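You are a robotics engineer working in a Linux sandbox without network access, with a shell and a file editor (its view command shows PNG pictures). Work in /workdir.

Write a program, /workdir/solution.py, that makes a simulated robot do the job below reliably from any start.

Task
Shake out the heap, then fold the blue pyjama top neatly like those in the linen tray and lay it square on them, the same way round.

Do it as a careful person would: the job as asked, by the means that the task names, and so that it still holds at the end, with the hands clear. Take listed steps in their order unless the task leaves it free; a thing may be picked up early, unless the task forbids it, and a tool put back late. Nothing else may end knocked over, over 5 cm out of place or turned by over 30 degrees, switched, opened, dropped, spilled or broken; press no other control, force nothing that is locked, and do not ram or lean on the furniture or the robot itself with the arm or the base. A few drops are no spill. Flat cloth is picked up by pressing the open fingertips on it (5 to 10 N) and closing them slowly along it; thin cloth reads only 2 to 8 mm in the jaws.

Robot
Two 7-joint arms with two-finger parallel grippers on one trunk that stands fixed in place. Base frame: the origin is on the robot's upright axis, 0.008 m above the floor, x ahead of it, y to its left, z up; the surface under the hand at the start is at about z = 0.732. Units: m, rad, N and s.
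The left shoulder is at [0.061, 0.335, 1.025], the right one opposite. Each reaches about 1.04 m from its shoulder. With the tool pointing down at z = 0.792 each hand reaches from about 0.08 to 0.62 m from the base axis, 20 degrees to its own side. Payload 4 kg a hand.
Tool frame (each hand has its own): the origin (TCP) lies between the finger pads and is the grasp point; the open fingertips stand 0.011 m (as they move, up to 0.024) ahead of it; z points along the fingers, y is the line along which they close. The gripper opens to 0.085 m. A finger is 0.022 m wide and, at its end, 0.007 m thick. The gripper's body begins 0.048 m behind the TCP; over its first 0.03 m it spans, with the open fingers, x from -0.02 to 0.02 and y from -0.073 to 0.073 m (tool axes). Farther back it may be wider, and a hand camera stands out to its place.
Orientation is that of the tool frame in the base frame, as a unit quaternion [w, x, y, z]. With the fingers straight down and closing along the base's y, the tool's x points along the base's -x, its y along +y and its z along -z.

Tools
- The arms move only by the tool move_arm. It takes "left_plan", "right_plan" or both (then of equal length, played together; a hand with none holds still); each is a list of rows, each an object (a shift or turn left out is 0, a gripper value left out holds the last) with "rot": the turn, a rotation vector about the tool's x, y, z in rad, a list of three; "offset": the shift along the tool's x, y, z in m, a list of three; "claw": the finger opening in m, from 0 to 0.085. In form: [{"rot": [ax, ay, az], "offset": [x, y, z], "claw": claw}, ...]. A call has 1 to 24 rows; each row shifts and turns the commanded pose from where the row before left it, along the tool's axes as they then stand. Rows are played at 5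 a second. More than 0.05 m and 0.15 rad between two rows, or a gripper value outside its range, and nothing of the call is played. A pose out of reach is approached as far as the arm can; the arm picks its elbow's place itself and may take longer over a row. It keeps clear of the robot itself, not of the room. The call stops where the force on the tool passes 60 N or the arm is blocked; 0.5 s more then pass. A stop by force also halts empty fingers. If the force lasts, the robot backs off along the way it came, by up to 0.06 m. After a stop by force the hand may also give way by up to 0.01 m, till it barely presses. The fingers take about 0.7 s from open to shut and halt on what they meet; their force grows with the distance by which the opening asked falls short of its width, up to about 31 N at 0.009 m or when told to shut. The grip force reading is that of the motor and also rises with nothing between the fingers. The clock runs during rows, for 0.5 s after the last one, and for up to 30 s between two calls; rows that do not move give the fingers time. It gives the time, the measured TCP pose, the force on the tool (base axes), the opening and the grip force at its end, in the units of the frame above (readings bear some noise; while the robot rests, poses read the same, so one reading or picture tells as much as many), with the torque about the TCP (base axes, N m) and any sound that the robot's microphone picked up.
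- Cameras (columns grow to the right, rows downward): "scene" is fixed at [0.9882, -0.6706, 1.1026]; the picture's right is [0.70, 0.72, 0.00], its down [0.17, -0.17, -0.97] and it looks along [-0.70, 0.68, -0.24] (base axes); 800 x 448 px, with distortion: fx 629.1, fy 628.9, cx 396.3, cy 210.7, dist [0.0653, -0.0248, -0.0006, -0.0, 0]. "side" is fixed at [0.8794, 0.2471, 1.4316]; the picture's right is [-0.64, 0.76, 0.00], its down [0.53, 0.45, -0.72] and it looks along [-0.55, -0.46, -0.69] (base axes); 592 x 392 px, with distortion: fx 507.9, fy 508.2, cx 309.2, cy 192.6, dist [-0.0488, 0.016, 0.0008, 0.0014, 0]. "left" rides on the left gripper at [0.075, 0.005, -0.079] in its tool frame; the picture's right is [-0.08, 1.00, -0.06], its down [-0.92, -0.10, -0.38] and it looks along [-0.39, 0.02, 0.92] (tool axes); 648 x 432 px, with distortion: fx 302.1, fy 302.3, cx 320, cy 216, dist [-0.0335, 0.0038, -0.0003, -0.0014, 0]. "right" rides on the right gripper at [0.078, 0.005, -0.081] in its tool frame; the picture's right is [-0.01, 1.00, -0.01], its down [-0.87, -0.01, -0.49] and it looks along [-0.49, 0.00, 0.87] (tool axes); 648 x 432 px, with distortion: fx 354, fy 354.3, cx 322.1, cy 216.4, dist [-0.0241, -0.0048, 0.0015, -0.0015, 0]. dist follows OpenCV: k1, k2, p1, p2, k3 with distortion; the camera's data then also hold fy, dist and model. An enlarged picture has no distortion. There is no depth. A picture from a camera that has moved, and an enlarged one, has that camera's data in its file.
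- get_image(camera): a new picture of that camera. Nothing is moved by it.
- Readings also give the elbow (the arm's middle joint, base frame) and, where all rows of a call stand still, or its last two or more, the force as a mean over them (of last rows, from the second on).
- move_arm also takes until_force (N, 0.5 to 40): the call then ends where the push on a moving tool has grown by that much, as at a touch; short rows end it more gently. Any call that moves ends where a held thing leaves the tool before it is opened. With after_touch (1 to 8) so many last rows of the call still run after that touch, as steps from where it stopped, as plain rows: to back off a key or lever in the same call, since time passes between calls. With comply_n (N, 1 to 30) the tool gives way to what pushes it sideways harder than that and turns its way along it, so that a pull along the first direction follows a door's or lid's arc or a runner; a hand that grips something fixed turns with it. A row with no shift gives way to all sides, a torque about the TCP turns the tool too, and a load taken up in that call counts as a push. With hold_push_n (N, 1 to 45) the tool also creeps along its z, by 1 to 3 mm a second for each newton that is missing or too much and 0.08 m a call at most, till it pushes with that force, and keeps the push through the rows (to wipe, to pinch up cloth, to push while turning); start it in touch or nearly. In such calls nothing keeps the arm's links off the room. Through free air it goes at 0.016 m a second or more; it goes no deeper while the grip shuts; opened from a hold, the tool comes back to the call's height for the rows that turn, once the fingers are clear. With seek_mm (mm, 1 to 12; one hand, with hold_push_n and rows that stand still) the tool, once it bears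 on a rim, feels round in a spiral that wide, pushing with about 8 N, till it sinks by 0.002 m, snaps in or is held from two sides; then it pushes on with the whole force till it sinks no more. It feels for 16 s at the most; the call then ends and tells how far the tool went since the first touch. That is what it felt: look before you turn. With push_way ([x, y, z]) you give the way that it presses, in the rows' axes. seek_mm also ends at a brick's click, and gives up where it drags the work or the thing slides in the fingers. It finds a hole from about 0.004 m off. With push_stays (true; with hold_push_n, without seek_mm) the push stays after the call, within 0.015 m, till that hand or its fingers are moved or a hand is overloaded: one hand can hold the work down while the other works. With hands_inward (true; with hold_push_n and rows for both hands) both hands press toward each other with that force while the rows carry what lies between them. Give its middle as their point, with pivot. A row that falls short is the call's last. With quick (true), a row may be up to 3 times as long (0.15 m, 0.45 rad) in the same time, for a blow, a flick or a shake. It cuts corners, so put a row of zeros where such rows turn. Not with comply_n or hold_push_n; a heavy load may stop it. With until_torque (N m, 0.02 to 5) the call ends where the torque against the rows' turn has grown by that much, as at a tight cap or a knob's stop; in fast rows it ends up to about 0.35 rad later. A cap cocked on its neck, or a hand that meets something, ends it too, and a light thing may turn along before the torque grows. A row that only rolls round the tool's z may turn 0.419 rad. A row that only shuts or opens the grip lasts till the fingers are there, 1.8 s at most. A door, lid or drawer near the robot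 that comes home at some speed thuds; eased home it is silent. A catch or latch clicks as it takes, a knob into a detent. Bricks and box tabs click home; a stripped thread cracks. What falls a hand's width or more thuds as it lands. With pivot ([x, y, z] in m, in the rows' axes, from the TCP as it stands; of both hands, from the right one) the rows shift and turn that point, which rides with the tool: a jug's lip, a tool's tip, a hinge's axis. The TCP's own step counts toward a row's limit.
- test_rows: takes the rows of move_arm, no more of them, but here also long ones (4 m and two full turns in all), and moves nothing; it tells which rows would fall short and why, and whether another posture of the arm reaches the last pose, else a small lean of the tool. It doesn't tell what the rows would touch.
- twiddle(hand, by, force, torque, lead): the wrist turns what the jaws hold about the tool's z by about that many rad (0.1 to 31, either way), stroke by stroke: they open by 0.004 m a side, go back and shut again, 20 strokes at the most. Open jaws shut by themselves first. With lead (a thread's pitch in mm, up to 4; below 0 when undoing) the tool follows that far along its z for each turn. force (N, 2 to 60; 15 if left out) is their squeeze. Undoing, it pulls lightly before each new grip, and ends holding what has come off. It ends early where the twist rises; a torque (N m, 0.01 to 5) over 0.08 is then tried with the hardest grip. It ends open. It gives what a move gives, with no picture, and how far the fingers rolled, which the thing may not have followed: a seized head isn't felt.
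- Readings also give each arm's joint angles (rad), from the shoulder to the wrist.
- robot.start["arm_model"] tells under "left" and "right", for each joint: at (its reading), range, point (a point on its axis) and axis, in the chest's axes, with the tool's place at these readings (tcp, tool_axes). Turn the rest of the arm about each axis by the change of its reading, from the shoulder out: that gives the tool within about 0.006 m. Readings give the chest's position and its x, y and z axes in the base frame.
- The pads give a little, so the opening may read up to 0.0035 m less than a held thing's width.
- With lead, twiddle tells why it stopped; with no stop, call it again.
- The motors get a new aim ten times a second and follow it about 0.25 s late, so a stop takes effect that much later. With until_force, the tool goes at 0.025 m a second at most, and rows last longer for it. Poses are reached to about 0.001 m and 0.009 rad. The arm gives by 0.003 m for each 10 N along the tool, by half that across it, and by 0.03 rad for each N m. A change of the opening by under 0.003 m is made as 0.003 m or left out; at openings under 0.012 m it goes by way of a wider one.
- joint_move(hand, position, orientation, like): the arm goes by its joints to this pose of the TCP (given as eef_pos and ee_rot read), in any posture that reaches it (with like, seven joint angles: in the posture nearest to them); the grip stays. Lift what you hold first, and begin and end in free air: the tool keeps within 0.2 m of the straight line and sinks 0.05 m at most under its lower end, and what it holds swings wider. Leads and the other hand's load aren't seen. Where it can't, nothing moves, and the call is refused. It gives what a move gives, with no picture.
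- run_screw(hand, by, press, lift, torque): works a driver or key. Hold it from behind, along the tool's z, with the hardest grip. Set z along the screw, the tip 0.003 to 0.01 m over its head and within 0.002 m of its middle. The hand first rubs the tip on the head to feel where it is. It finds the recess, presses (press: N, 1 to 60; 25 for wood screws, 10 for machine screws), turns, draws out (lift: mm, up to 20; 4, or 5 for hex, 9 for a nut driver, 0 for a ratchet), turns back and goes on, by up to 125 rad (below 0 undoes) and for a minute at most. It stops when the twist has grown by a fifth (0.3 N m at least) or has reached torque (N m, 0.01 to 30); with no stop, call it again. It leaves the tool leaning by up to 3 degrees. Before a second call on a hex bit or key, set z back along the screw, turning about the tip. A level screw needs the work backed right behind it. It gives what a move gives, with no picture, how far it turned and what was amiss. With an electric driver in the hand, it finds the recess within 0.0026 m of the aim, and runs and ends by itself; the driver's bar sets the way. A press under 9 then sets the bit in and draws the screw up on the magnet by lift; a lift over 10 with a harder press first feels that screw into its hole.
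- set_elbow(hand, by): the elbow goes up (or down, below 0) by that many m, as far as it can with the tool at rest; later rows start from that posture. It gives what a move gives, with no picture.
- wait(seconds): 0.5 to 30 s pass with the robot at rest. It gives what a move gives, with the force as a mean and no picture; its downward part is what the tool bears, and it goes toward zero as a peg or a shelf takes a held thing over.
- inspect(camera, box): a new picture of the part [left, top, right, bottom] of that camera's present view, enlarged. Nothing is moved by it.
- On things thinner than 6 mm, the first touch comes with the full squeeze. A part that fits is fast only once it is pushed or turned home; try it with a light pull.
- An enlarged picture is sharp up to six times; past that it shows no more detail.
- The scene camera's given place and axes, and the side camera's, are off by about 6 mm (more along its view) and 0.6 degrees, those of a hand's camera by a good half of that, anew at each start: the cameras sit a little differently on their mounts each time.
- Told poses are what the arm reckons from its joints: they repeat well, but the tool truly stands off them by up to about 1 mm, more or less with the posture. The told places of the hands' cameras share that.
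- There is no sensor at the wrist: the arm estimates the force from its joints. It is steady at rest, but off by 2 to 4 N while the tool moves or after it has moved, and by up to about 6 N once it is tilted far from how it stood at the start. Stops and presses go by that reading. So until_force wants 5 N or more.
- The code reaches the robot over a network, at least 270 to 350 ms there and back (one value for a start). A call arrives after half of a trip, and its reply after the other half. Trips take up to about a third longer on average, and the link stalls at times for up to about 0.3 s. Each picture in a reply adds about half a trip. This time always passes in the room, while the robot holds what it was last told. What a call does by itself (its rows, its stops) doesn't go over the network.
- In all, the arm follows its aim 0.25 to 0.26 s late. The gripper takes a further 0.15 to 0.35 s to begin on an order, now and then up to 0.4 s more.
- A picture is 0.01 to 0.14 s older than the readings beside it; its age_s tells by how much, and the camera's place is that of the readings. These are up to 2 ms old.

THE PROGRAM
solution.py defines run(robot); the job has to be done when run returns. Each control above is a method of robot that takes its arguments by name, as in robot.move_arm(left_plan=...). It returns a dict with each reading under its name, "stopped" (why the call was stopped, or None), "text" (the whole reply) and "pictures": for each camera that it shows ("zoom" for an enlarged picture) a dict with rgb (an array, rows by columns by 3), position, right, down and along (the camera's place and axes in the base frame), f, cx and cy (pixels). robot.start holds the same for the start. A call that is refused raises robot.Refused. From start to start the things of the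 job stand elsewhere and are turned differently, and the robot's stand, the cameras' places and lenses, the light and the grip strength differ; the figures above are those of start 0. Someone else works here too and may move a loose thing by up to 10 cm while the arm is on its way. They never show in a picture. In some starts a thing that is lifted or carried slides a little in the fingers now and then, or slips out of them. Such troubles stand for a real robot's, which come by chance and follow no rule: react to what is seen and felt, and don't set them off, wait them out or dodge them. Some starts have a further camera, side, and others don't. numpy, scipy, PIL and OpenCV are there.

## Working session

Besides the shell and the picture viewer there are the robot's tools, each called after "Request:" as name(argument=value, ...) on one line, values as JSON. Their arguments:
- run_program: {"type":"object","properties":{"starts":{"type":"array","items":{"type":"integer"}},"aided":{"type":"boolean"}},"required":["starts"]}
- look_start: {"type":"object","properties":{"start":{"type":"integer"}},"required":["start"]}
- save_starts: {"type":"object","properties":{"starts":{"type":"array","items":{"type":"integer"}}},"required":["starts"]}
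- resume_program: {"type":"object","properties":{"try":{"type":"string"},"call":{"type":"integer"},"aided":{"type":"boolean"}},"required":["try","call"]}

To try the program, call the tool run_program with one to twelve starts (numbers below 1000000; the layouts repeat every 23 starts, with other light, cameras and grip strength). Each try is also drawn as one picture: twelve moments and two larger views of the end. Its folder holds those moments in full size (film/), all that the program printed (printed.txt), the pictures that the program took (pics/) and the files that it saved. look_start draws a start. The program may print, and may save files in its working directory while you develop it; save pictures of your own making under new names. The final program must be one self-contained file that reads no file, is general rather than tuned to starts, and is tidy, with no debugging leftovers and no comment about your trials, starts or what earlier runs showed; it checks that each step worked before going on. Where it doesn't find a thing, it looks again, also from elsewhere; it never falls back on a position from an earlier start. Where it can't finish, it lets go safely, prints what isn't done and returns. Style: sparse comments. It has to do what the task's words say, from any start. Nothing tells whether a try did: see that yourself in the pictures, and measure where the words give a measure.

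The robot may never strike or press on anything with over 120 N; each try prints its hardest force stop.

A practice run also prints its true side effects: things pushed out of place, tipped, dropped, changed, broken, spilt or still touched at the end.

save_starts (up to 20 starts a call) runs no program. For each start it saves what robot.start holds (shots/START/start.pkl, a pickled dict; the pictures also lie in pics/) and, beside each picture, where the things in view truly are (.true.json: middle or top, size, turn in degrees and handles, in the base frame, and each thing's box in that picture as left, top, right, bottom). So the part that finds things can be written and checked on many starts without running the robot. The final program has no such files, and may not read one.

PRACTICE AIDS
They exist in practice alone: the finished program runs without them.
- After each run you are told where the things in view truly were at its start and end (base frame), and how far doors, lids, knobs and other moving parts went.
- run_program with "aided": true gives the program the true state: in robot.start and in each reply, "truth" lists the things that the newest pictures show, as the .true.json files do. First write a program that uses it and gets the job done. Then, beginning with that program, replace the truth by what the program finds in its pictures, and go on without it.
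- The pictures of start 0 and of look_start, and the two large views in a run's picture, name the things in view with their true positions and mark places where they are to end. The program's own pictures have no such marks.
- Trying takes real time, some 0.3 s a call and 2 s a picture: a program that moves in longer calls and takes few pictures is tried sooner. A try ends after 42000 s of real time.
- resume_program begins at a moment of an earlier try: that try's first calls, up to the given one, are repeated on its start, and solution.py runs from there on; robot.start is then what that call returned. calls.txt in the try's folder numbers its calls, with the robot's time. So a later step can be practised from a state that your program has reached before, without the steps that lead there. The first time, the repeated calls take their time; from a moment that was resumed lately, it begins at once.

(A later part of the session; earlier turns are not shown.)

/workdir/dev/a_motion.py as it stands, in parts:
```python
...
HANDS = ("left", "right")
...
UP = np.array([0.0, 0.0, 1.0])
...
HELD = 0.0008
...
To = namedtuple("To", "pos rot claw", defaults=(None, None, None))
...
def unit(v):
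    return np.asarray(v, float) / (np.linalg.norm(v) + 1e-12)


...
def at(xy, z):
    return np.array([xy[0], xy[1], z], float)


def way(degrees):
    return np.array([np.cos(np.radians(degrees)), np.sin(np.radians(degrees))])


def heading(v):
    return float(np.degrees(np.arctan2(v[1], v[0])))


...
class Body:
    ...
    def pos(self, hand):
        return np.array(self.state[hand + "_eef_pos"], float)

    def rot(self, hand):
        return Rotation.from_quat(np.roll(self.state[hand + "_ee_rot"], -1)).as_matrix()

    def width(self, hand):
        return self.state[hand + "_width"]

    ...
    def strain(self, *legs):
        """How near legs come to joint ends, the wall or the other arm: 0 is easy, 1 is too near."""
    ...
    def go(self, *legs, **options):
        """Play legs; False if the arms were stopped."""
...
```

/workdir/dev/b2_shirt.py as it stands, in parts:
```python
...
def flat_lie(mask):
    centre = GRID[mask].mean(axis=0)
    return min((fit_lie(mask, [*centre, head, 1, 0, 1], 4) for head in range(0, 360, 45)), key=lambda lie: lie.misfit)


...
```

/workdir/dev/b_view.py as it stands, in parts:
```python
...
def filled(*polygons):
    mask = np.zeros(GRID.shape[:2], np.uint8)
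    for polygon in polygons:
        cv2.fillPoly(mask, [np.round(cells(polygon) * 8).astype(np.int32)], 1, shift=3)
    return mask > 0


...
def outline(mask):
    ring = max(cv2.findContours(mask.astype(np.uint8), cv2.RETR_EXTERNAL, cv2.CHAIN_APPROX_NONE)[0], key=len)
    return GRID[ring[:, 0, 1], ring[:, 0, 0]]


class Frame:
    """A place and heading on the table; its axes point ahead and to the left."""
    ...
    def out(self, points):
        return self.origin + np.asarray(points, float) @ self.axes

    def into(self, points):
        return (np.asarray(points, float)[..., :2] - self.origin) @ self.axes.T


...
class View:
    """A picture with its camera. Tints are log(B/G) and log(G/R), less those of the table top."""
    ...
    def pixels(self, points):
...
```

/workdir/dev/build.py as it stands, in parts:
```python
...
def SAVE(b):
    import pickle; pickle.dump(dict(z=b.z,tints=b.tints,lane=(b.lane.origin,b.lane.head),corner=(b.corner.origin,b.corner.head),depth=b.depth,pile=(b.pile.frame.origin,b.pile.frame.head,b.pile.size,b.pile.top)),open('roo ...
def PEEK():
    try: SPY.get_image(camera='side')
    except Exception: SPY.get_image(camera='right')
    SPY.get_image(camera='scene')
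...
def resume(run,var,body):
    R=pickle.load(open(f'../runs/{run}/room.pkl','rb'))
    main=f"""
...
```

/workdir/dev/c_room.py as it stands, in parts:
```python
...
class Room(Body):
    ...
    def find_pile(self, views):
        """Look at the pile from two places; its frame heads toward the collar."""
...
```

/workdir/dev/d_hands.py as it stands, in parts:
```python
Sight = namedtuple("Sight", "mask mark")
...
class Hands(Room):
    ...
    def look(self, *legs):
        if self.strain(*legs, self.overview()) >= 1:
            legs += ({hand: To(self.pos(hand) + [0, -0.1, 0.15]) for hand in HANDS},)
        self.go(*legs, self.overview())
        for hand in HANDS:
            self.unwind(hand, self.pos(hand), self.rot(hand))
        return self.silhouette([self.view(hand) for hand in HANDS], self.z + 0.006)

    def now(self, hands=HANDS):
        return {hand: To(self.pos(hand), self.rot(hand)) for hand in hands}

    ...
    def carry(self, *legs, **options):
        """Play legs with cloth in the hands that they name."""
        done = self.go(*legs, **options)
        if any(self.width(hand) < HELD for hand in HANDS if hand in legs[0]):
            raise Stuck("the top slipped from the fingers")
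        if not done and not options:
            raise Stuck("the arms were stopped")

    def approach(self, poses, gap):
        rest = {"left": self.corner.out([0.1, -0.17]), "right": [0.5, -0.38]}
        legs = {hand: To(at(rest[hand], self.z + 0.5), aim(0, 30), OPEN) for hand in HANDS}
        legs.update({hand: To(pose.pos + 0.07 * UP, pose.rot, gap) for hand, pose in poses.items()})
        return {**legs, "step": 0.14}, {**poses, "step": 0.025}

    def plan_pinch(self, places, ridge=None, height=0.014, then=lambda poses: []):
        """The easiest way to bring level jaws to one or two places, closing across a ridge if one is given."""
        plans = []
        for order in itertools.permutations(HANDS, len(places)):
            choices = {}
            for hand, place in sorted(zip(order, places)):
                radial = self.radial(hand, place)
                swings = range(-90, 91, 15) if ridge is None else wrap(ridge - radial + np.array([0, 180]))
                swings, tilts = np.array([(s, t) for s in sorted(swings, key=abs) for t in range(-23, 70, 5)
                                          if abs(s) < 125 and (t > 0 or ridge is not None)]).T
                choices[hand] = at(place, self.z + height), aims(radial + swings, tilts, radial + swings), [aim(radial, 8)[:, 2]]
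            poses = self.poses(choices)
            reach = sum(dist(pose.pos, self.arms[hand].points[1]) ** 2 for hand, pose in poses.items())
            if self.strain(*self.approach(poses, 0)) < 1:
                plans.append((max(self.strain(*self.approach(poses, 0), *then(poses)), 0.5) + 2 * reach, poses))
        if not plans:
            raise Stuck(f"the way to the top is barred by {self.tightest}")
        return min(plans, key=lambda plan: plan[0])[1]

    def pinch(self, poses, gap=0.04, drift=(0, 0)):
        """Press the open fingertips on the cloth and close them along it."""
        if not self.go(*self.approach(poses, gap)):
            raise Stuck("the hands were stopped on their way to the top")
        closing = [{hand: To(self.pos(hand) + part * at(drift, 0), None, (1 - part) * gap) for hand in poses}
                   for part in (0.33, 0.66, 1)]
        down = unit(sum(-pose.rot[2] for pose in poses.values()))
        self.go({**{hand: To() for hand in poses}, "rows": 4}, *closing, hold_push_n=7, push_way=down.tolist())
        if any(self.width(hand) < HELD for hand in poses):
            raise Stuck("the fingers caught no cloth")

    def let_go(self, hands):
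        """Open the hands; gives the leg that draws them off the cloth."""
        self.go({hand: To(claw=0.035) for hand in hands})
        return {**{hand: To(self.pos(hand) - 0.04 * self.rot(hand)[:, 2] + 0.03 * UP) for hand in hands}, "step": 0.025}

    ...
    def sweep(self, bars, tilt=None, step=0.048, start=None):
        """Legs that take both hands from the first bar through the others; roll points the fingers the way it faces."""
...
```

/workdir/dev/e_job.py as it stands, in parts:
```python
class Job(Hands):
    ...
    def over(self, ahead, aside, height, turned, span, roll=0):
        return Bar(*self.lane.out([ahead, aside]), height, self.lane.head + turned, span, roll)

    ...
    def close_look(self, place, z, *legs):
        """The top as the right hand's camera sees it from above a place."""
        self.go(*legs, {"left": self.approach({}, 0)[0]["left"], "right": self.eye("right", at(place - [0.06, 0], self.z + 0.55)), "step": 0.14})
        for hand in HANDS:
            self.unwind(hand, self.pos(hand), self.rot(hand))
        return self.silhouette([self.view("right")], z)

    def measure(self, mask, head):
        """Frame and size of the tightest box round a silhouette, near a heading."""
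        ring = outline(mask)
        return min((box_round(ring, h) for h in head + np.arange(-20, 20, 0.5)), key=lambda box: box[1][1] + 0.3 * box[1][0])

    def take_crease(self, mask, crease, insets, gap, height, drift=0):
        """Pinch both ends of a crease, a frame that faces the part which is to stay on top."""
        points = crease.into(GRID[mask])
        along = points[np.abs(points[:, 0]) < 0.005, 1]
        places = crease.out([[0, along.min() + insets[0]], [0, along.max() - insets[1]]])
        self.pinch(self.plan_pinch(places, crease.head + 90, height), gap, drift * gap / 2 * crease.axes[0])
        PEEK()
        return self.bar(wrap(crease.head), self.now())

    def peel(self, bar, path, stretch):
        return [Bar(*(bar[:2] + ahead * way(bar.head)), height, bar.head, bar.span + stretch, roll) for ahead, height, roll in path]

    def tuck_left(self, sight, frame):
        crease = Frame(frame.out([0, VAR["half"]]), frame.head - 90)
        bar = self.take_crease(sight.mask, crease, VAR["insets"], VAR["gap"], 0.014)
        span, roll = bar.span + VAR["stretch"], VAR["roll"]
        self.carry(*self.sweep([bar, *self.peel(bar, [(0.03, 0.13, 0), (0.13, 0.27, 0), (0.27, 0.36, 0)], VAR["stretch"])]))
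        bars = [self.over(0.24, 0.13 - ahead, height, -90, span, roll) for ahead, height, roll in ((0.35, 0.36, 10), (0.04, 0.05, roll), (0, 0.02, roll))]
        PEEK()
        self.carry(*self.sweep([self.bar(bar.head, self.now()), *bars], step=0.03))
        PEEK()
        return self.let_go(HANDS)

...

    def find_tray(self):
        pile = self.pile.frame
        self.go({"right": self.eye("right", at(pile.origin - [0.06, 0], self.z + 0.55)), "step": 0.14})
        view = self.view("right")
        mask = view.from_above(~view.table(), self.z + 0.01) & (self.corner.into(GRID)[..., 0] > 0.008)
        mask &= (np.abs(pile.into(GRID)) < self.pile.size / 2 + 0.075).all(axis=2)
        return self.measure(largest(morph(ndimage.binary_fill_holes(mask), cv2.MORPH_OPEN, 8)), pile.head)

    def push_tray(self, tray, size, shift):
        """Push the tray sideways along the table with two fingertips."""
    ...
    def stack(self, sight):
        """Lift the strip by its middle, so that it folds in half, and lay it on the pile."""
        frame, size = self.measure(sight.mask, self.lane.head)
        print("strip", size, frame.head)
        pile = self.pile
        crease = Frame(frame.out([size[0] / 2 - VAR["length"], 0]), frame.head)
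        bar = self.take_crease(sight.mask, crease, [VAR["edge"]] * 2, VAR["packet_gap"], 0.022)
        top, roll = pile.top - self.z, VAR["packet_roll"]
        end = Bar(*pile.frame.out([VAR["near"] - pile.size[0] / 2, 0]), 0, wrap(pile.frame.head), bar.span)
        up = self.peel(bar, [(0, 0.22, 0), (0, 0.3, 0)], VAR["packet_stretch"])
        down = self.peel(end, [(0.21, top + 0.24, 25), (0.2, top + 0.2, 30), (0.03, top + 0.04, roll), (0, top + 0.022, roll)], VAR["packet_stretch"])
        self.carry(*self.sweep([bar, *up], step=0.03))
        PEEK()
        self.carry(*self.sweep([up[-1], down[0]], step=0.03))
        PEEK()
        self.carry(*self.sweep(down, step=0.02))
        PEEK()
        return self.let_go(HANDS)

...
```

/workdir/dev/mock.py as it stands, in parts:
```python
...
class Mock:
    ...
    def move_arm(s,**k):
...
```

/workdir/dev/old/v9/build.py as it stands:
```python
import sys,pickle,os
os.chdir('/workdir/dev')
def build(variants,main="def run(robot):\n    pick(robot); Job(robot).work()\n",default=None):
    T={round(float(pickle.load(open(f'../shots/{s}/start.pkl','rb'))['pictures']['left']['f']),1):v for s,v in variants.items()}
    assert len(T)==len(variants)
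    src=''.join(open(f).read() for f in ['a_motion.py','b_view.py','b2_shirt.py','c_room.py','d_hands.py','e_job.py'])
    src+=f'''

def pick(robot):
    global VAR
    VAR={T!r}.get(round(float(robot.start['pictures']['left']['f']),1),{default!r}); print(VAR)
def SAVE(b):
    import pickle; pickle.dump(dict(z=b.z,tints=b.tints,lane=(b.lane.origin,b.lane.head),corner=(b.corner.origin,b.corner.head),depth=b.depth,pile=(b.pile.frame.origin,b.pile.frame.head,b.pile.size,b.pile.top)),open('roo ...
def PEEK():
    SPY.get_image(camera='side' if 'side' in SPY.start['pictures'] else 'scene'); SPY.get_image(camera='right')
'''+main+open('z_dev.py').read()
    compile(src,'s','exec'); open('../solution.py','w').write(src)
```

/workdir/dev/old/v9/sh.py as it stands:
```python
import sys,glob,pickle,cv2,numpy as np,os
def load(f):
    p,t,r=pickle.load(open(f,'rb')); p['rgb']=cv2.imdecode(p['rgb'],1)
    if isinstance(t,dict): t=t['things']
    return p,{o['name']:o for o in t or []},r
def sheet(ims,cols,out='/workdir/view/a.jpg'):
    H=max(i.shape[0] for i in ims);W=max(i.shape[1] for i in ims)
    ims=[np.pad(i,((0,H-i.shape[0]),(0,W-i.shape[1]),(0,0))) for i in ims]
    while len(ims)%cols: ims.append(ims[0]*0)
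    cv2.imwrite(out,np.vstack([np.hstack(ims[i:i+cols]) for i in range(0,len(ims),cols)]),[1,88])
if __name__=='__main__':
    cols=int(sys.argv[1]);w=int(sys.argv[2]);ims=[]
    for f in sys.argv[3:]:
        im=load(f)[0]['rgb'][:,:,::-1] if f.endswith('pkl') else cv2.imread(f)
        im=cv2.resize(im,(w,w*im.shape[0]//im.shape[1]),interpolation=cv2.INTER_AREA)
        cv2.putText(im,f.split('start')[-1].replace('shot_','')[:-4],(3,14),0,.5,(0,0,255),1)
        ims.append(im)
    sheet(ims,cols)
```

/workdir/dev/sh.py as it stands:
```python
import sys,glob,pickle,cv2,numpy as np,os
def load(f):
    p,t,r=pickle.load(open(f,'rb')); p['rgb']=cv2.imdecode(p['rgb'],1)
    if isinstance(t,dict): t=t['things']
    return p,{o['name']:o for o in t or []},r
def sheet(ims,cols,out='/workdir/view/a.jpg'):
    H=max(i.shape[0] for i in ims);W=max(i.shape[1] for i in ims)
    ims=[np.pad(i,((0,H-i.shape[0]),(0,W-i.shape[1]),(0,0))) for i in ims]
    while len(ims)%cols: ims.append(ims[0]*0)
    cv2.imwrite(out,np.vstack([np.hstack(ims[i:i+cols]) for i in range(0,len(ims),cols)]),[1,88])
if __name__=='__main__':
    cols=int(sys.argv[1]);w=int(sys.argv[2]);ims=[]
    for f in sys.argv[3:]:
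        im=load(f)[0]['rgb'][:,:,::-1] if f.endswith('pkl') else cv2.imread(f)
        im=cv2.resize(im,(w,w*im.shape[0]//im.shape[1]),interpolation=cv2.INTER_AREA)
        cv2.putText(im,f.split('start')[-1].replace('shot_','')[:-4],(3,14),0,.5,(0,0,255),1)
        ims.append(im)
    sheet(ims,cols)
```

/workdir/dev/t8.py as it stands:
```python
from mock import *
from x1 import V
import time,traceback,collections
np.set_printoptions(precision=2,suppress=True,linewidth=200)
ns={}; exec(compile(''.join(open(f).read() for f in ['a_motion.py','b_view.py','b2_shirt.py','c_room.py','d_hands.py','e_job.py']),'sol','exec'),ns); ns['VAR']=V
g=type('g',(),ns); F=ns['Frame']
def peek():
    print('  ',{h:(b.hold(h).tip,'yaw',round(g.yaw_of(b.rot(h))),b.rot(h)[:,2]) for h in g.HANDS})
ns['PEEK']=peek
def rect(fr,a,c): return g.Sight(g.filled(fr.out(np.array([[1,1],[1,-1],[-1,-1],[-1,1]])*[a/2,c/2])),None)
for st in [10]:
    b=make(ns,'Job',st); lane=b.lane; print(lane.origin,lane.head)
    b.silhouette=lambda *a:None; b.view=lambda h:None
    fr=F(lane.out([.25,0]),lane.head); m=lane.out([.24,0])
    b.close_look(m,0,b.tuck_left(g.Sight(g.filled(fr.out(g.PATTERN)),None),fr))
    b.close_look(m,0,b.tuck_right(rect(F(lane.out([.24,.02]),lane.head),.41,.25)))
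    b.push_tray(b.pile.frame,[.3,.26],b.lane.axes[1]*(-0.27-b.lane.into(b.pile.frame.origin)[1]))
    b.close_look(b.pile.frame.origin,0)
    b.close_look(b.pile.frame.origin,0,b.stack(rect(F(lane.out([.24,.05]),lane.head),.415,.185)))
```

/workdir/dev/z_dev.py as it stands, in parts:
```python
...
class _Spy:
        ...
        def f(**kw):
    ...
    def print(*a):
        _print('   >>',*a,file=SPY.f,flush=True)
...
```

```bash
cd /workdir/dev && python3 - <<'E'
s=open('e_job.py').read()
a=s.index('    def tuck_left'); b=s.index('    def find_tray')
s=s[:a]+'''    def lay_off(self, bar):
        """Open the hands and stroke the crease down with the inner fingers."""
        self.go({hand: To(claw=VAR["release"]) for hand in HANDS})
        PEEK()
        self.go({**{hand: To(self.pos(hand) - at(0.045 * way(bar.head), 0)) for hand in HANDS}, "step": 0.015})
        return {hand: To(self.pos(hand) + 0.06 * UP) for hand in HANDS}

    def tuck_near(self, sight, frame):
        crease = Frame(frame.out([0, VAR["half"]]), frame.head - 90)
        bar = self.take_crease(sight.mask, crease, VAR["insets"], VAR["gap"], 0.014)
        span, roll = bar.span + VAR["stretch"], VAR["roll"]
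        up = [*self.peel(bar, [(0.03, 0.13, 0), (0.12, 0.27, 10)], VAR["stretch"]), self.over(0.39, 0.08, 0.36, 0, span, 25)]
        self.carry(*self.sweep([bar, *up]))
        PEEK()
        self.carry(*self.sweep([up[-1], self.over(0.085, 0.08, 0.05, 0, span, roll), self.over(0.045, 0.08, 0.02, 0, span, roll)], step=0.03))
        PEEK()
        return self.lay_off(up[-1])

    def tuck_far(self, sight):
        ring = self.lane.into(outline(sight.mask))
        centre = ring[:, 1].mean()
        edge = ring[(ring[:, 0] < ring[:, 0].min() + 0.05) & (np.abs(ring[:, 1] - centre) < 0.15)]
        slope, level = np.polyfit(edge[:, 1] - centre, edge[:, 0], 1)
        frame = Frame(self.lane.out([level, centre]), self.lane.head - heading([1, slope]))
        print("edge", level, heading([1, slope]))
        crease = Frame(frame.out([VAR["width"], 0]), frame.head + 180)
        bar = self.take_crease(sight.mask, crease, VAR["insets"][::-1], VAR["gap"], 0.014, 1)
        up = self.peel(bar, [(0.015, 0.07, 0), (0.055, 0.125, 0), (0.11, 0.155, 0)], VAR["stretch"])
        self.carry(*self.sweep([bar, *up], step=0.03))
        PEEK()
        self.carry(*self.sweep([up[-1], *self.peel(bar, [(0.015, 0.05, 10), (0, 0.015, 10)], VAR["stretch"])], step=0.025))
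        PEEK()
        return self.lay_off(bar)

'''+s[b:]
s=s.replace("frame, size = self.measure(sight.mask, self.lane.head)\n","frame, size = self.measure(sight.mask, self.lane.head + 90)\n")
s=s.replace("height, drift=0):","height, drift=0, orders=None):").replace("crease.head + 90, height), gap","crease.head + 90, height, orders), gap").replace('VAR["packet_gap"], 0.022)','VAR["packet_gap"], 0.022, 0, [HANDS[::-1]])')
open('e_job.py','w').write(s)
s=open('d_hands.py').read()
s=s.replace("height=0.014, then=lambda poses: []):","height=0.014, orders=None):").replace("for order in itertools.permutations(HANDS, len(places)):","for order in orders or itertools.permutations(HANDS, len(places)):")
s=s.replace('''            if self.strain(*self.approach(poses, 0)) < 1:
                plans.append((max(self.strain(*self.approach(poses, 0), *then(poses)), 0.5) + 2 * reach, poses))''','''            strain = self.strain(*self.approach(poses, 0))
            if strain < 1:
                plans.append((max(strain, 0.5) + 2 * reach, poses))''')
open('d_hands.py','w').write(s)
E
cat > x1.py <<'E'
from build import *
V=dict(half=0.093,width=0.183,insets=(0.03,0.025),gap=0.032,stretch=0.008,roll=45,length=0.215,edge=0.025,packet_gap=0.04,packet_roll=50,near=0.02,packet_stretch=0.008,release=0.02)
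BODY='''
bar=b.bar(0,b.now()); span=bar.span+0.025
b.carry(*b.sweep([bar,b.over(0.26,0,0.43,90,span)],20,0.07))
b.carry(*b.sweep([b.bar(90,b.now())]+[b.over(0.26,a,h,90,span) for a,h in ((0.24,0.43),(0.22,0.33),(-0.06,0.07),(-0.19,0.018))],10))
sight=b.look(b.let_go(HANDS))
lie=flat_lie(sight.mask); print(lie.misfit,lie.scale)
sight = b.look(b.tuck_near(sight, lie.frame))
sight = b.look(b.tuck_far(sight))
tray,size=b.find_tray(); print('tray',tray.origin,tray.head,size)
b.push_tray(tray,size,b.lane.axes[1]*0.12)
b.find_pile([]); SAVE(b)
b.close_look(b.pile.frame.origin, b.pile.top + 0.01, b.stack(sight)); PEEK()
'''
if __name__=='__main__': resume('009_start10',V,BODY)
E
python3 x1.py
python3 - <<'E'
s=open('/workdir/dev/t8.py').read()
s=s[:s.index("    fr=F(")]+'''    fr=F(lane.out([.26,0]),lane.head+90); m=lane.out([.24,0])
    b.pinch(b.plan_pinch(lane.out([[.3,.13],[.3,-.13]]))); bar=b.bar(0,b.now()); span=.26
    b.carry(*b.sweep([bar,b.over(0.25,0,0.5,0,span),b.over(0.26,0,0.43,90,span)],20,0.07))
    b.carry(*b.sweep([b.bar(90,b.now())]+[b.over(0.26,a,h,90,span) for a,h in ((0.24,0.43),(0.22,0.33),(-0.06,0.07),(-0.19,0.018))],10)); peek()
    b.look(b.let_go(g.HANDS))
    b.look(b.tuck_near(g.Sight(g.filled(fr.out(g.PATTERN)),None),fr))
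    b.look(b.tuck_far(rect(F(lane.out([.165,.08]),lane.head+90),.41,.25)))
    b.push_tray(b.pile.frame,[.3,.26],b.lane.axes[1]*0.12)
    b.close_look(b.pile.frame.origin,0)
    b.close_look(b.pile.frame.origin,0,b.stack(rect(F(lane.out([.125,.08]),lane.head+90),.415,.185)))
'''
open('/workdir/dev/t8.py','w').write(s)
E
python3 t8.py | sed 's/array//g'
```

```text
[ 0.39 -0.  ] 4.0
   {'left': (([ 0.53, -0.18,  0.76]), 'yaw', 73, ([ 0.17, -0.19, -0.97])), 'right': (([ 0.79, -0.16,  0.76]), 'yaw', 109, ([ 0.23,  0.12, -0.97]))}
   {'left': (([0.54, 0.17, 0.76]), 'yaw', 94, ([ 0.  , -0.05, -1.  ])), 'right': (([ 0.57, -0.17,  0.76]), 'yaw', 94, ([-0.  ,  0.03, -1.  ]))}
   {'left': (([0.76, 0.28, 1.11]), 'yaw', 93, ([ 0.42, -0.02, -0.91])), 'right': (([ 0.78, -0.07,  1.11]), 'yaw', 94, ([ 0.57,  0.05, -0.82]))}
   {'left': (([0.41, 0.26, 0.77]), 'yaw', 93, ([ 0.25,  0.08, -0.97])), 'right': (([ 0.44, -0.09,  0.77]), 'yaw', 95, ([ 0.44, -0.23, -0.87]))}
   {'left': (([0.41, 0.26, 0.77]), 'yaw', 93, ([ 0.25,  0.08, -0.97])), 'right': (([ 0.44, -0.09,  0.77]), 'yaw', 95, ([ 0.44, -0.23, -0.87]))}
edge 0.04034933473202698 0.08093877468950017
   {'left': (([0.58, 0.27, 0.76]), 'yaw', -86, ([ 0.  , -0.03, -1.  ])), 'right': (([ 0.6 , -0.08,  0.76]), 'yaw', -86, ([-0.  ,  0.05, -1.  ]))}
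   {'left': (([0.47, 0.27, 0.9 ]), 'yaw', -86, ([ 0.  , -0.03, -1.  ])), 'right': (([ 0.49, -0.1 ,  0.9 ]), 'yaw', -86, ([-0.  ,  0.05, -1.  ]))}
   {'left': (([0.58, 0.28, 0.76]), 'yaw', -86, ([-0.17, -0.05, -0.98])), 'right': (([ 0.6 , -0.09,  0.76]), 'yaw', -86, ([-0.18,  0.04, -0.98]))}
   {'left': (([0.58, 0.28, 0.76]), 'yaw', -86, ([-0.17, -0.05, -0.98])), 'right': (([ 0.6 , -0.09,  0.76]), 'yaw', -86, ([-0.18,  0.04, -0.98]))}
strip [0.42 0.19] 94.0
   {'left': (([0.44, 0.08, 0.77]), 'yaw', 4, ([ 0.37,  0.03, -0.93])), 'right': (([0.58, 0.09, 0.77]), 'yaw', 4, ([-0.05, -0.  , -1.  ]))}
   {'left': (([0.43, 0.08, 1.05]), 'yaw', 4, ([ 0.5 , -0.04, -0.87])), 'right': (([0.58, 0.09, 1.05]), 'yaw', 4, ([ 0.09,  0.24, -0.97]))}
   {'left': (([ 0.8 , -0.2 ,  1.02]), 'yaw', -91, ([ 0.62, -0.45, -0.64])), 'right': (([ 0.82, -0.35,  1.02]), 'yaw', -85, ([ 0.64, -0.01, -0.77]))}
   {'left': (([ 0.59, -0.23,  0.81]), 'yaw', -99, ([ 0.49, -0.51, -0.71])), 'right': (([ 0.61, -0.37,  0.81]), 'yaw', -87, ([ 0.5 , -0.03, -0.87]))}
```

Request:
resume_program(try="009_start10", call=47, aided=true)

```text
start 10: the program ran to its end; ended at 287 s after 71 calls; force stops 0; side effects: pj tray was pushed out of place; picture: runs/010_start10/film.png
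truly, at the start (base frame, m): blue pyjama top middle [0.609, -0.024, 0.777], its own corners (two of the hem, then the upper outer ends) [[0.57, -0.015, 0.748], [0.643, -0.002, 0.748], [0.679, -0.015, 0.751], [0.59, 0.066, 0.748]], the middle of its top edge [0.692, -0.022, 0.765], 20% lying open
truly, at the end (base frame, m): blue pyjama top middle [0.7, -0.291, 0.811], its own corners (two of the hem, then the upper outer ends) [[0.744, -0.153, 0.817], [0.741, -0.351, 0.796], [0.774, -0.361, 0.794], [0.746, -0.285, 0.821]], the middle of its top edge [0.798, -0.257, 0.797], 31% lying open; folded green pyjama top middle [0.687, -0.29, 0.783], turned -85.0 degrees; folded pink pyjama top middle [0.687, -0.298, 0.762], turned -87.0 degrees
real 843
```

```bash
cd /workdir; grep -E '>>|hold_push' runs/010_start10/log.txt | sed 's/push_way=[^|]*//; s/ey[^|]*//g' | cut -c1-200; python3 dev/sh.py 4 450 $(ls runs/010_start10/shot_* | grep -v scene | tail -n +3)
```

```text
   >> {'half': 0.093, 'width': 0.183, 'insets': (0.03, 0.025), 'gap': 0.032, 'stretch': 0.008, 'roll': 45, 'length': 0.215, 'edge': 0.025, 'packet_gap': 0.04, 'packet_roll': 50, 'near': 0.02, 'packet_
   >> 0.011852864099793777 0.9241138063097506
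#10 [196s] t=174.0 move_arm left_plan=7 right_plan=7 hold_push_n=7 | L [0.56  0.141 0.773] F[0.1 0.3 6.2] w3.6 | R [ 0.569 -0.174  0.775] F[-0.6  0.7  7.8] w3.6 
   >> edge 0.04086416848453211 -2.271810825396363
#28 [363s] t=206.9 move_arm left_plan=7 right_plan=7 hold_push_n=7 | L [0.571 0.262 0.773] F[ 1.1 -0.1  8.5] w4.8 | R [ 0.611 -0.078  0.774] F[1.1 2.4 4.7] w4.1 
   >> tray [ 0.695 -0.413] 4.343729187024296 [0.303 0.263]
   >> strip [0.398 0.212] 97.5
#54 [604s] t=258.7 move_arm left_plan=7 right_plan=7 hold_push_n=7 | L [0.44  0.077 0.776] F[ 1.8 -0.2  7.7] w6.8 | R [0.565 0.096 0.774] F[-0.2  2.3  7.2] w2.4 
```

View /workdir/view/a.jpg

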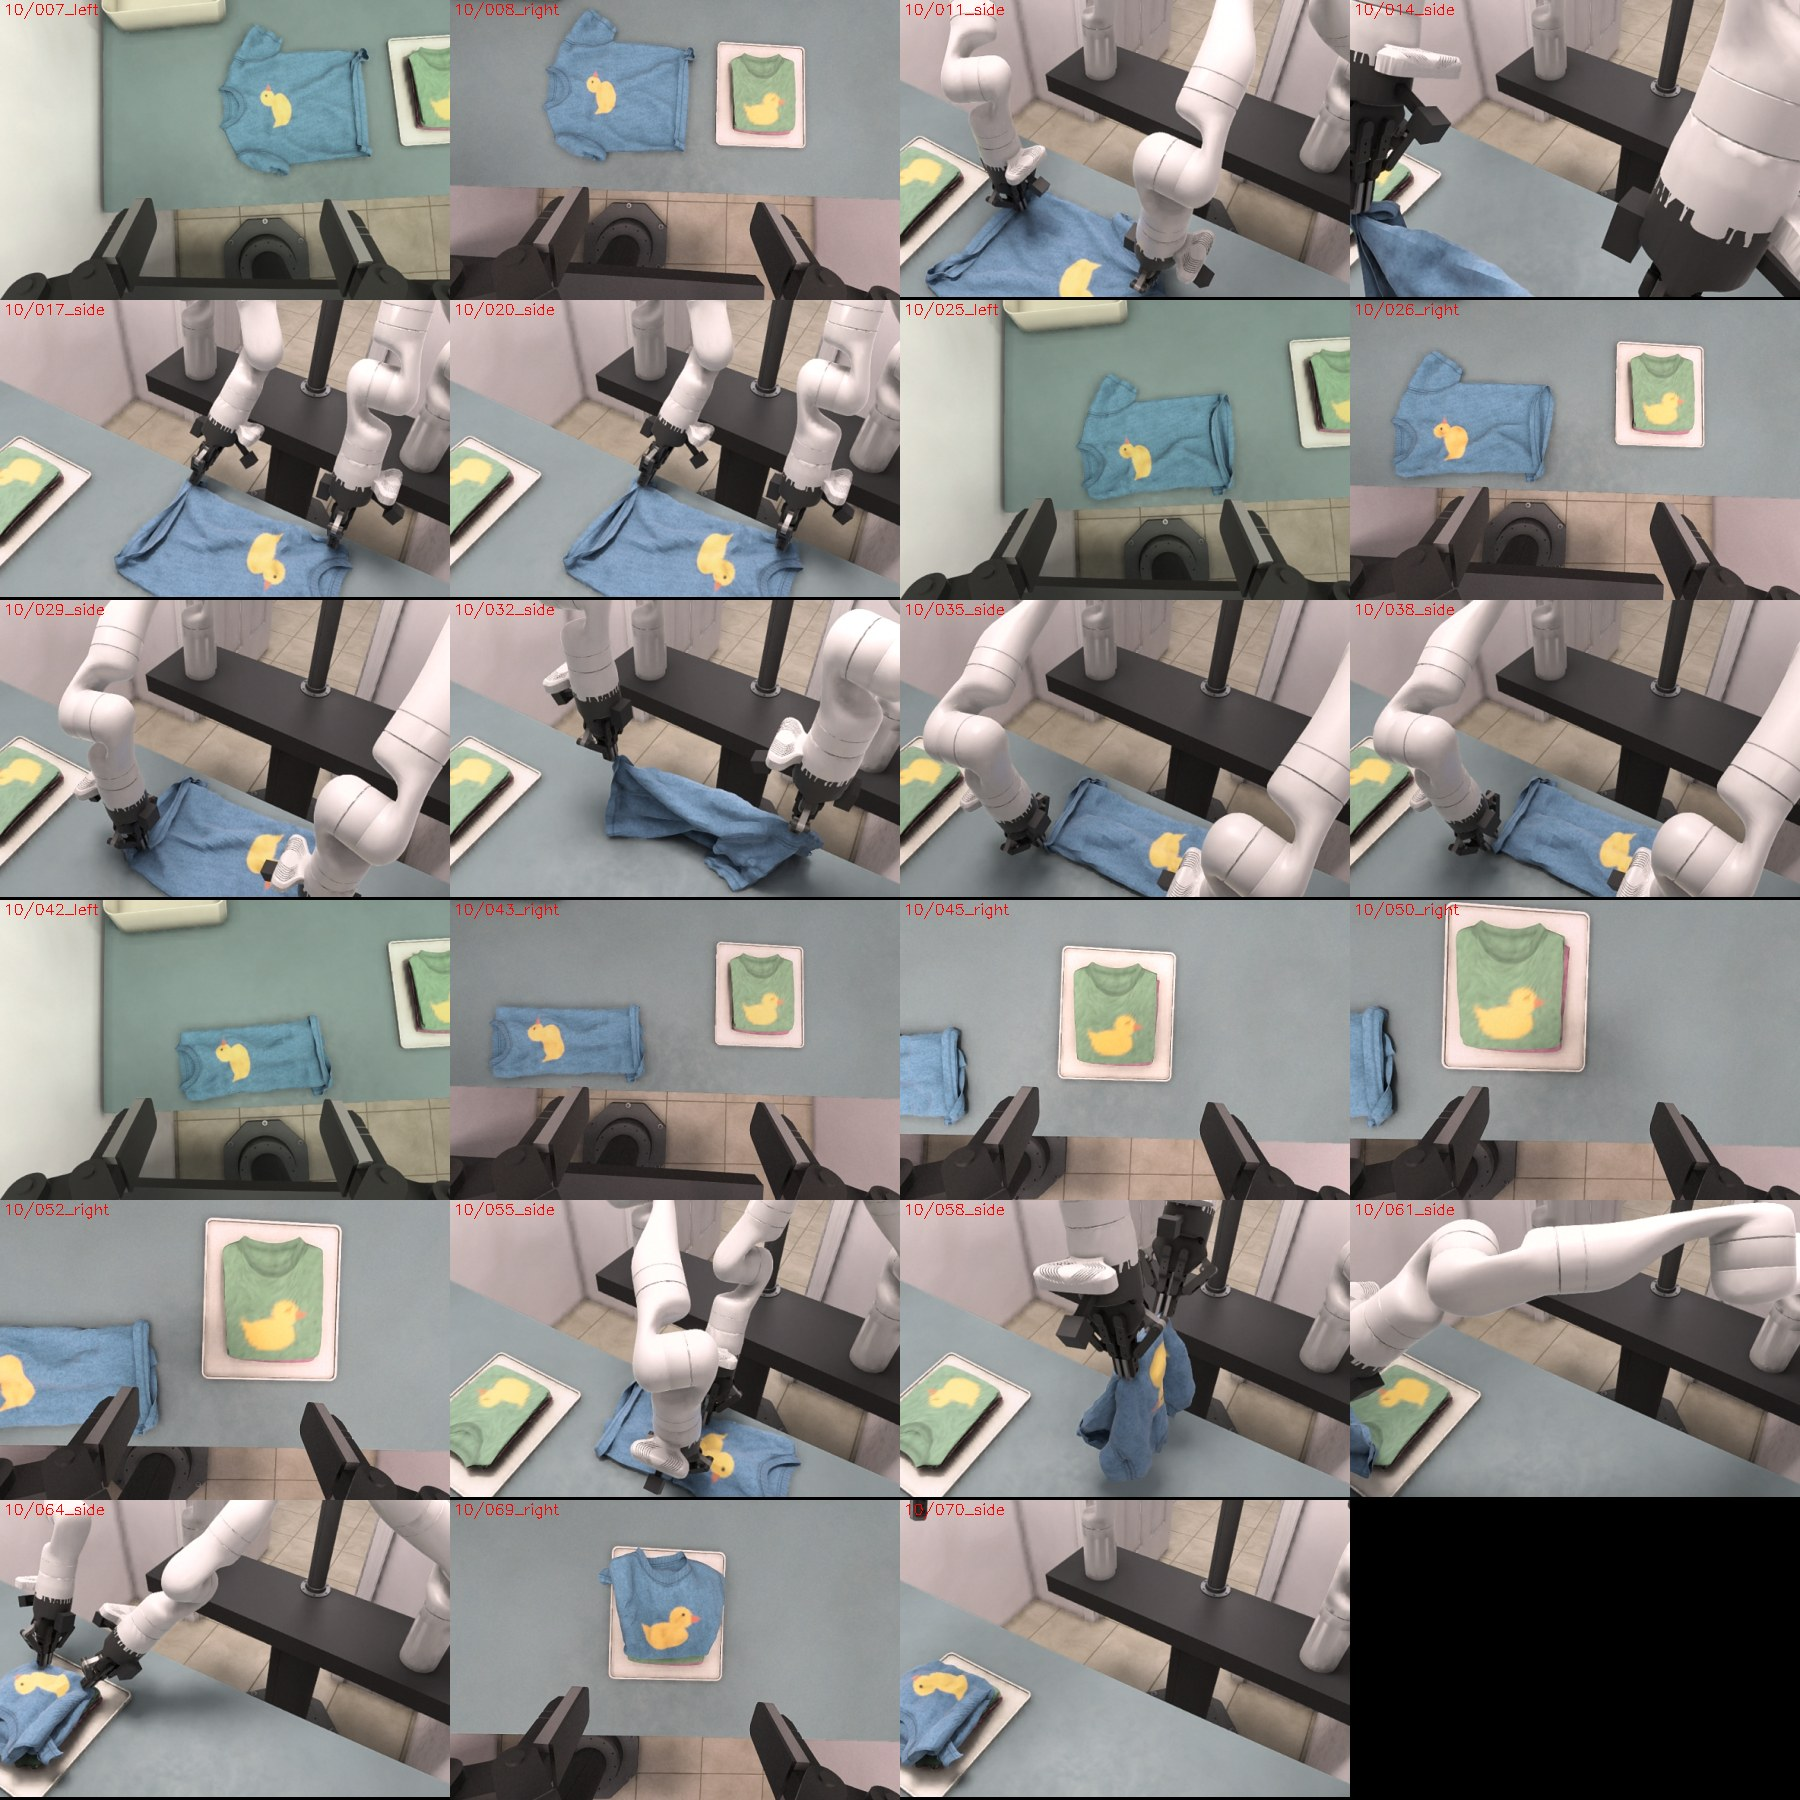

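```bash
cd /workdir && cat > dev/crop.py <<'E'
import sys
sys.path.insert(0,'/workdir/dev')
from ortho import *
def crop(f,size=400,half=0.2):
    p,t,r=load(f); V=View(p); o=t.get('blue pyjama top')
    if not o: return np.zeros((size,size,3),np.uint8)
    c=np.array(o['centre']); px=V.pixels(c); s=size/2/(half*p['f']/((c-V.origin)@V.axes[2]))
    im=cv2.warpAffine(p['rgb'][:,:,::-1].copy(),np.array([[s,0,size/2-s*px[0]],[0,s,size/2-s*px[1]]]),(size,size),flags=cv2.INTER_CUBIC)
    cv2.putText(im,f.split('runs/')[-1].replace('shot_','').replace('start','')[:-4],(3,14),0,.5,(0,0,255),1)
    return im
if __name__=='__main__': sheet([crop(f,int(sys.argv[2])) for f in sys.argv[3:]],int(sys.argv[1]))
E
python3 dev/crop.py 4 400 runs/010_start10/shot_{033,043,059,058,062,065,069,071}*; sed -n 50,56p runs/010_start10/calls.txt; sed -n 97,102p runs/010_start10/calls.txt; tail -22 runs/010_start10/log.txt | cut -c1-60
```

```text
50 149.1 s move_arm
51 154.7 s move_arm
52 156.5 s move_arm
53 161.1 s move_arm
54 161.4 s get_image
55 161.9 s get_image
56 166.2 s move_arm
97 239.8 s get_image
98 242.2 s move_arm
99 242.5 s get_image
100 246.5 s move_arm
101 258.7 s move_arm
102 259.0 s get_image
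#51 [480s] t=242.2 move_arm right_plan=2 quick=True | R [ 0.
#52 [480s] t=None get_image camera=right
   >> strip [0.398 0.212] 97.5
#53 [489s] t=246.5 move_arm left_plan=7 right_plan=7 quick=T
#54 [604s] t=258.7 move_arm left_plan=7 right_plan=7 hold_pu
#55 [608s] t=None get_image camera=side
#56 [615s] t=None get_image camera=scene
#57 [655s] t=263.6 move_arm left_plan=11 right_plan=11 | L [
#58 [659s] t=None get_image camera=side
#59 [664s] t=None get_image camera=scene
#60 [727s] t=270.3 move_arm left_plan=20 right_plan=20 | L [
#61 [732s] t=None get_image camera=side
#62 [738s] t=None get_image camera=scene
#63 [794s] t=275.8 move_arm left_plan=17 right_plan=17 | L [
#64 [799s] t=None get_image camera=side
#65 [807s] t=None get_image camera=scene
#66 [826s] t=278.4 move_arm left_plan=1 right_plan=1 | L [ 0
#67 [838s] t=282.4 move_arm left_plan=8 right_plan=8 quick=T
#68 [840s] t=285.1 joint_move hand=right | R [ 0.586 -0.295 
#69 [841s] t=None get_image camera=right
#70 [842s] t=None get_image camera=side
#71 [843s] t=None get_image camera=scene
```

View /workdir/view/a.jpg

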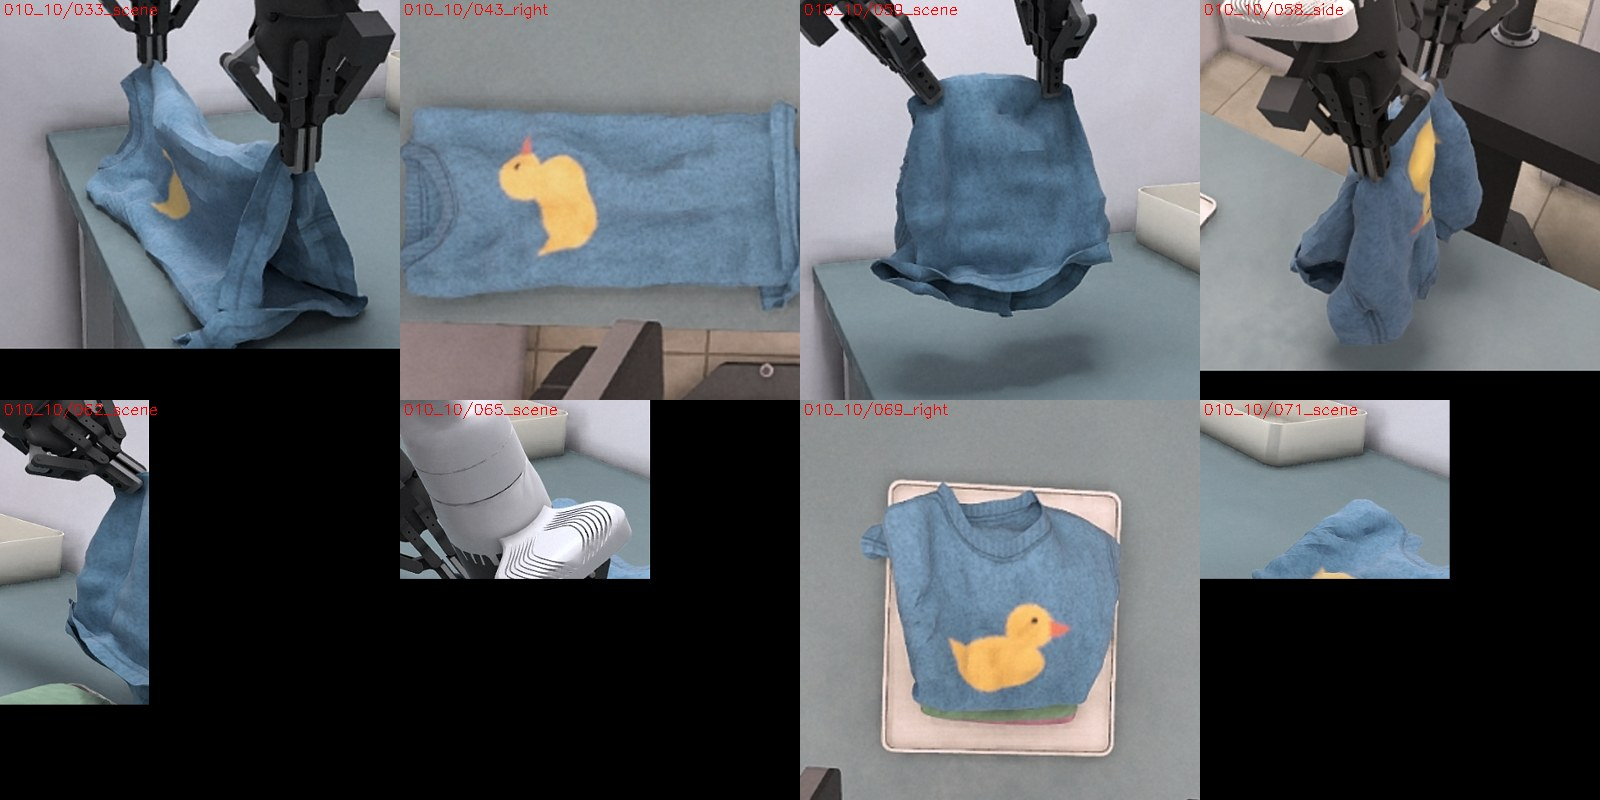

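```bash
cd /workdir/dev && python3 - <<'E'
s=open('e_job.py').read()
s=s.replace('''drift=0, orders=None):''','''drift=0, orders=None, thick=0):''')
s=s.replace('''        self.pinch(self.plan_pinch(places, crease.head + 90, height, orders), gap, drift * gap / 2 * crease.axes[0])
        PEEK()
''','''        self.pinch(self.plan_pinch(places, crease.head + 90, height, orders), gap, drift * gap / 2 * crease.axes[0])
        for force in (12, 4):
            thin = [hand for hand in HANDS if self.width(hand) < thick]
            if thin:
                self.knead(thin, [gap / 2, gap, gap * 0.66, gap * 0.33, 0], force)
''').replace('0.022, 0, [HANDS[::-1]])','0.012, 0, [HANDS[::-1]], 0.0045)')
s=s.replace('''        self.carry(*self.sweep([up[-1], down[0]], step=0.03))
        PEEK()
''','''        self.carry(*self.sweep([up[-1], down[0]], step=0.045))
''')
open('e_job.py','w').write(s)
s=open('d_hands.py').read()
a=s.index('        closing = ['); b=s.index('        if any(self.width(hand) < HELD for hand in poses)')
s=s[:a]+'        self.knead(poses, np.linspace(gap, 0, VAR.get("closing", 3) + 1)[1:], VAR.get("force", 7), drift)\n'+s[b:]
s=s.replace('''    def pinch(self''','''    def knead(self, hands, openings, force, drift=(0, 0)):
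        """Move the fingers while their tips press down."""
        legs = [{hand: To(self.pos(hand) + (i + 1) / len(openings) * at(drift, 0), None, claw) for hand in hands}
                for i, claw in enumerate(openings)]
        down = unit(sum(-self.rot(hand)[2] for hand in hands))
        self.go({**{hand: To() for hand in hands}, "rows": 4}, *legs, hold_push_n=force, push_way=down.tolist())

    def pinch(self''')
open('d_hands.py','w').write(s)
E
cat > x2.py <<'E'
from x1 import *
import sys
V.update(eval('dict(%s)'%sys.argv[1]))
resume('010_start10',V,'''
sight=b.close_look(b.lane.out([0.13,0.08]),b.z+0.008)
b.close_look(b.pile.frame.origin, b.pile.top + 0.01, b.stack(sight)); PEEK()
''')
E
cat > /workdir/dev/lg.sh <<'E'
#!/bin/bash
for r in "$@"; do echo $r; grep -E '>>|hold_push' /workdir/runs/$r/log.txt | grep -v "{'" | sed 's/push_way=[^|]*//; s/ey[^|]*//g; s/move_arm.*hold_push_n//' | cut -c1-200; done
E
chmod +x lg.sh; python3 x2.py "edge=0.014,near=0.01,packet_stretch=0.005"
```

```text
(no output)
```

Request:
resume_program(try="010_start10", call=98, aided=true)

```text
start 10: the program ran to its end; ended at 299 s after 22 calls; force stops 0; side effects: pj tray was pushed out of place; picture: runs/011_start10/film.png
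truly, at the start (base frame, m): blue pyjama top middle [0.609, -0.024, 0.777], its own corners (two of the hem, then the upper outer ends) [[0.57, -0.015, 0.748], [0.643, -0.002, 0.748], [0.679, -0.015, 0.751], [0.59, 0.066, 0.748]], the middle of its top edge [0.692, -0.022, 0.765], 20% lying open
truly, at the end (base frame, m): blue pyjama top middle [0.683, -0.291, 0.81], its own corners (two of the hem, then the upper outer ends) [[0.715, -0.153, 0.794], [0.741, -0.393, 0.798], [0.745, -0.305, 0.813], [0.729, -0.28, 0.804]], the middle of its top edge [0.783, -0.278, 0.795], 31% lying open; folded green pyjama top middle [0.687, -0.29, 0.783], turned -85.0 degrees; folded pink pyjama top middle [0.687, -0.298, 0.762], turned -87.0 degrees
real 474
```

```bash
cd /workdir; dev/lg.sh 011_start10; python3 dev/crop.py 4 400 $(ls runs/011_start10/shot_* | tail -n +3)
```

```text
011_start10
   >> strip [0.402 0.21 ] 97.5
#6 [67s] t=254.9 =7 | L [0.431 0.075 0.775] F[0.8 0.1 8. ] w4.1 | R [0.581 0.096 0.773] F[1.2 0.8 7.1] w4.1 
#7 [204s] t=264.3 =12 | L [0.432 0.074 0.774] F[-0.1  0.1 13. ] w4.1 | R [0.581 0.097 0.773] F[ 1.4  0.9 11.6] w5.3 
#8 [273s] t=269.9 =4 | L [0.431 0.074 0.774] F[-0.4 -0.5  5.3] w4.1 
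```

View /workdir/view/a.jpg

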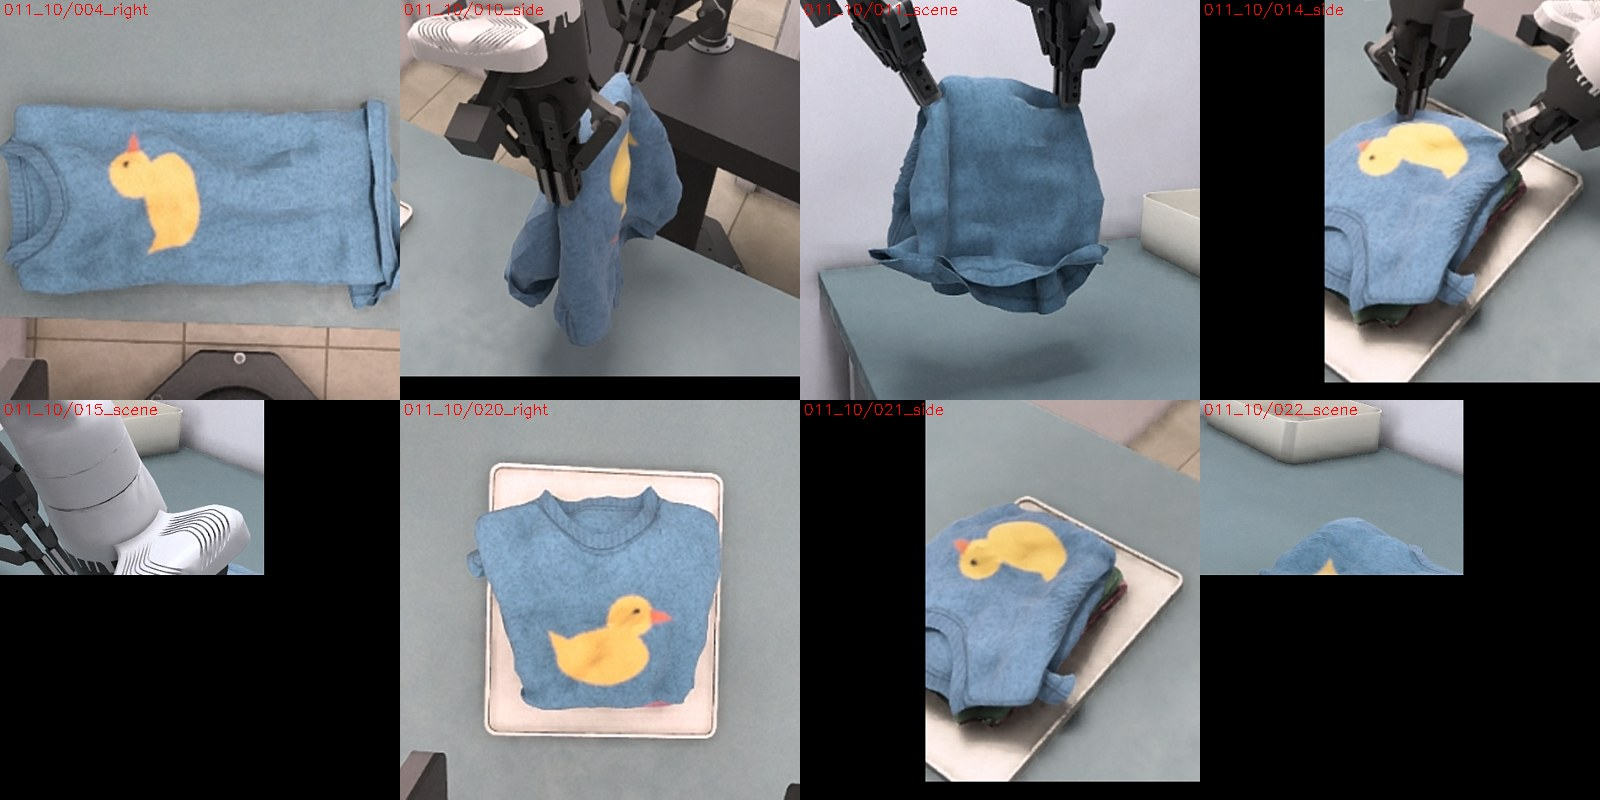

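```bash
cd /workdir/dev && sed -i 's/for force in (12, 4):/for force in (12,):/' e_job.py && python3 x2.py "edge=0.036,near=0.015,packet_stretch=0.003,packet_gap=0.075,closing=5,force=8,packet_roll=60"
```

```text
(no output)
```

Request:
resume_program(try="010_start10", call=98, aided=true)

```text
start 10: the program ran to its end; ended at 246 s after 4 calls; force stops 0; side effects: pj tray was pushed out of place; picture: runs/012_start10/film.png
truly, at the start (base frame, m): blue pyjama top middle [0.609, -0.024, 0.777], its own corners (two of the hem, then the upper outer ends) [[0.57, -0.015, 0.748], [0.643, -0.002, 0.748], [0.679, -0.015, 0.751], [0.59, 0.066, 0.748]], the middle of its top edge [0.692, -0.022, 0.765], 20% lying open
truly, at the end (base frame, m): blue pyjama top middle [0.505, 0.108, 0.759], its own corners (two of the hem, then the upper outer ends) [[0.41, -0.06, 0.751], [0.585, -0.06, 0.751], [0.518, 0.222, 0.751], [0.531, 0.204, 0.748]], the middle of its top edge [0.483, 0.295, 0.749], 48% lying open
ution.py", line 964, in take_crease
    self.pinch(self.plan_pinch(places, crease.head + 90, height, orders), gap, drift * gap / 2 * crease.axes[0])
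               ~~~~~~~~~~~~~~~^^^^^^^^^^^^^^^^^^^^^^^^^^^^^^^^^^^^^^^^^^
  File "solution.py", line 787, in plan_pinch
    raise Stuck(f"the way to the top is barred by {self.tightest}")
<run_path>.Stuck: the way to the top is barred by the other arm

real 5
```

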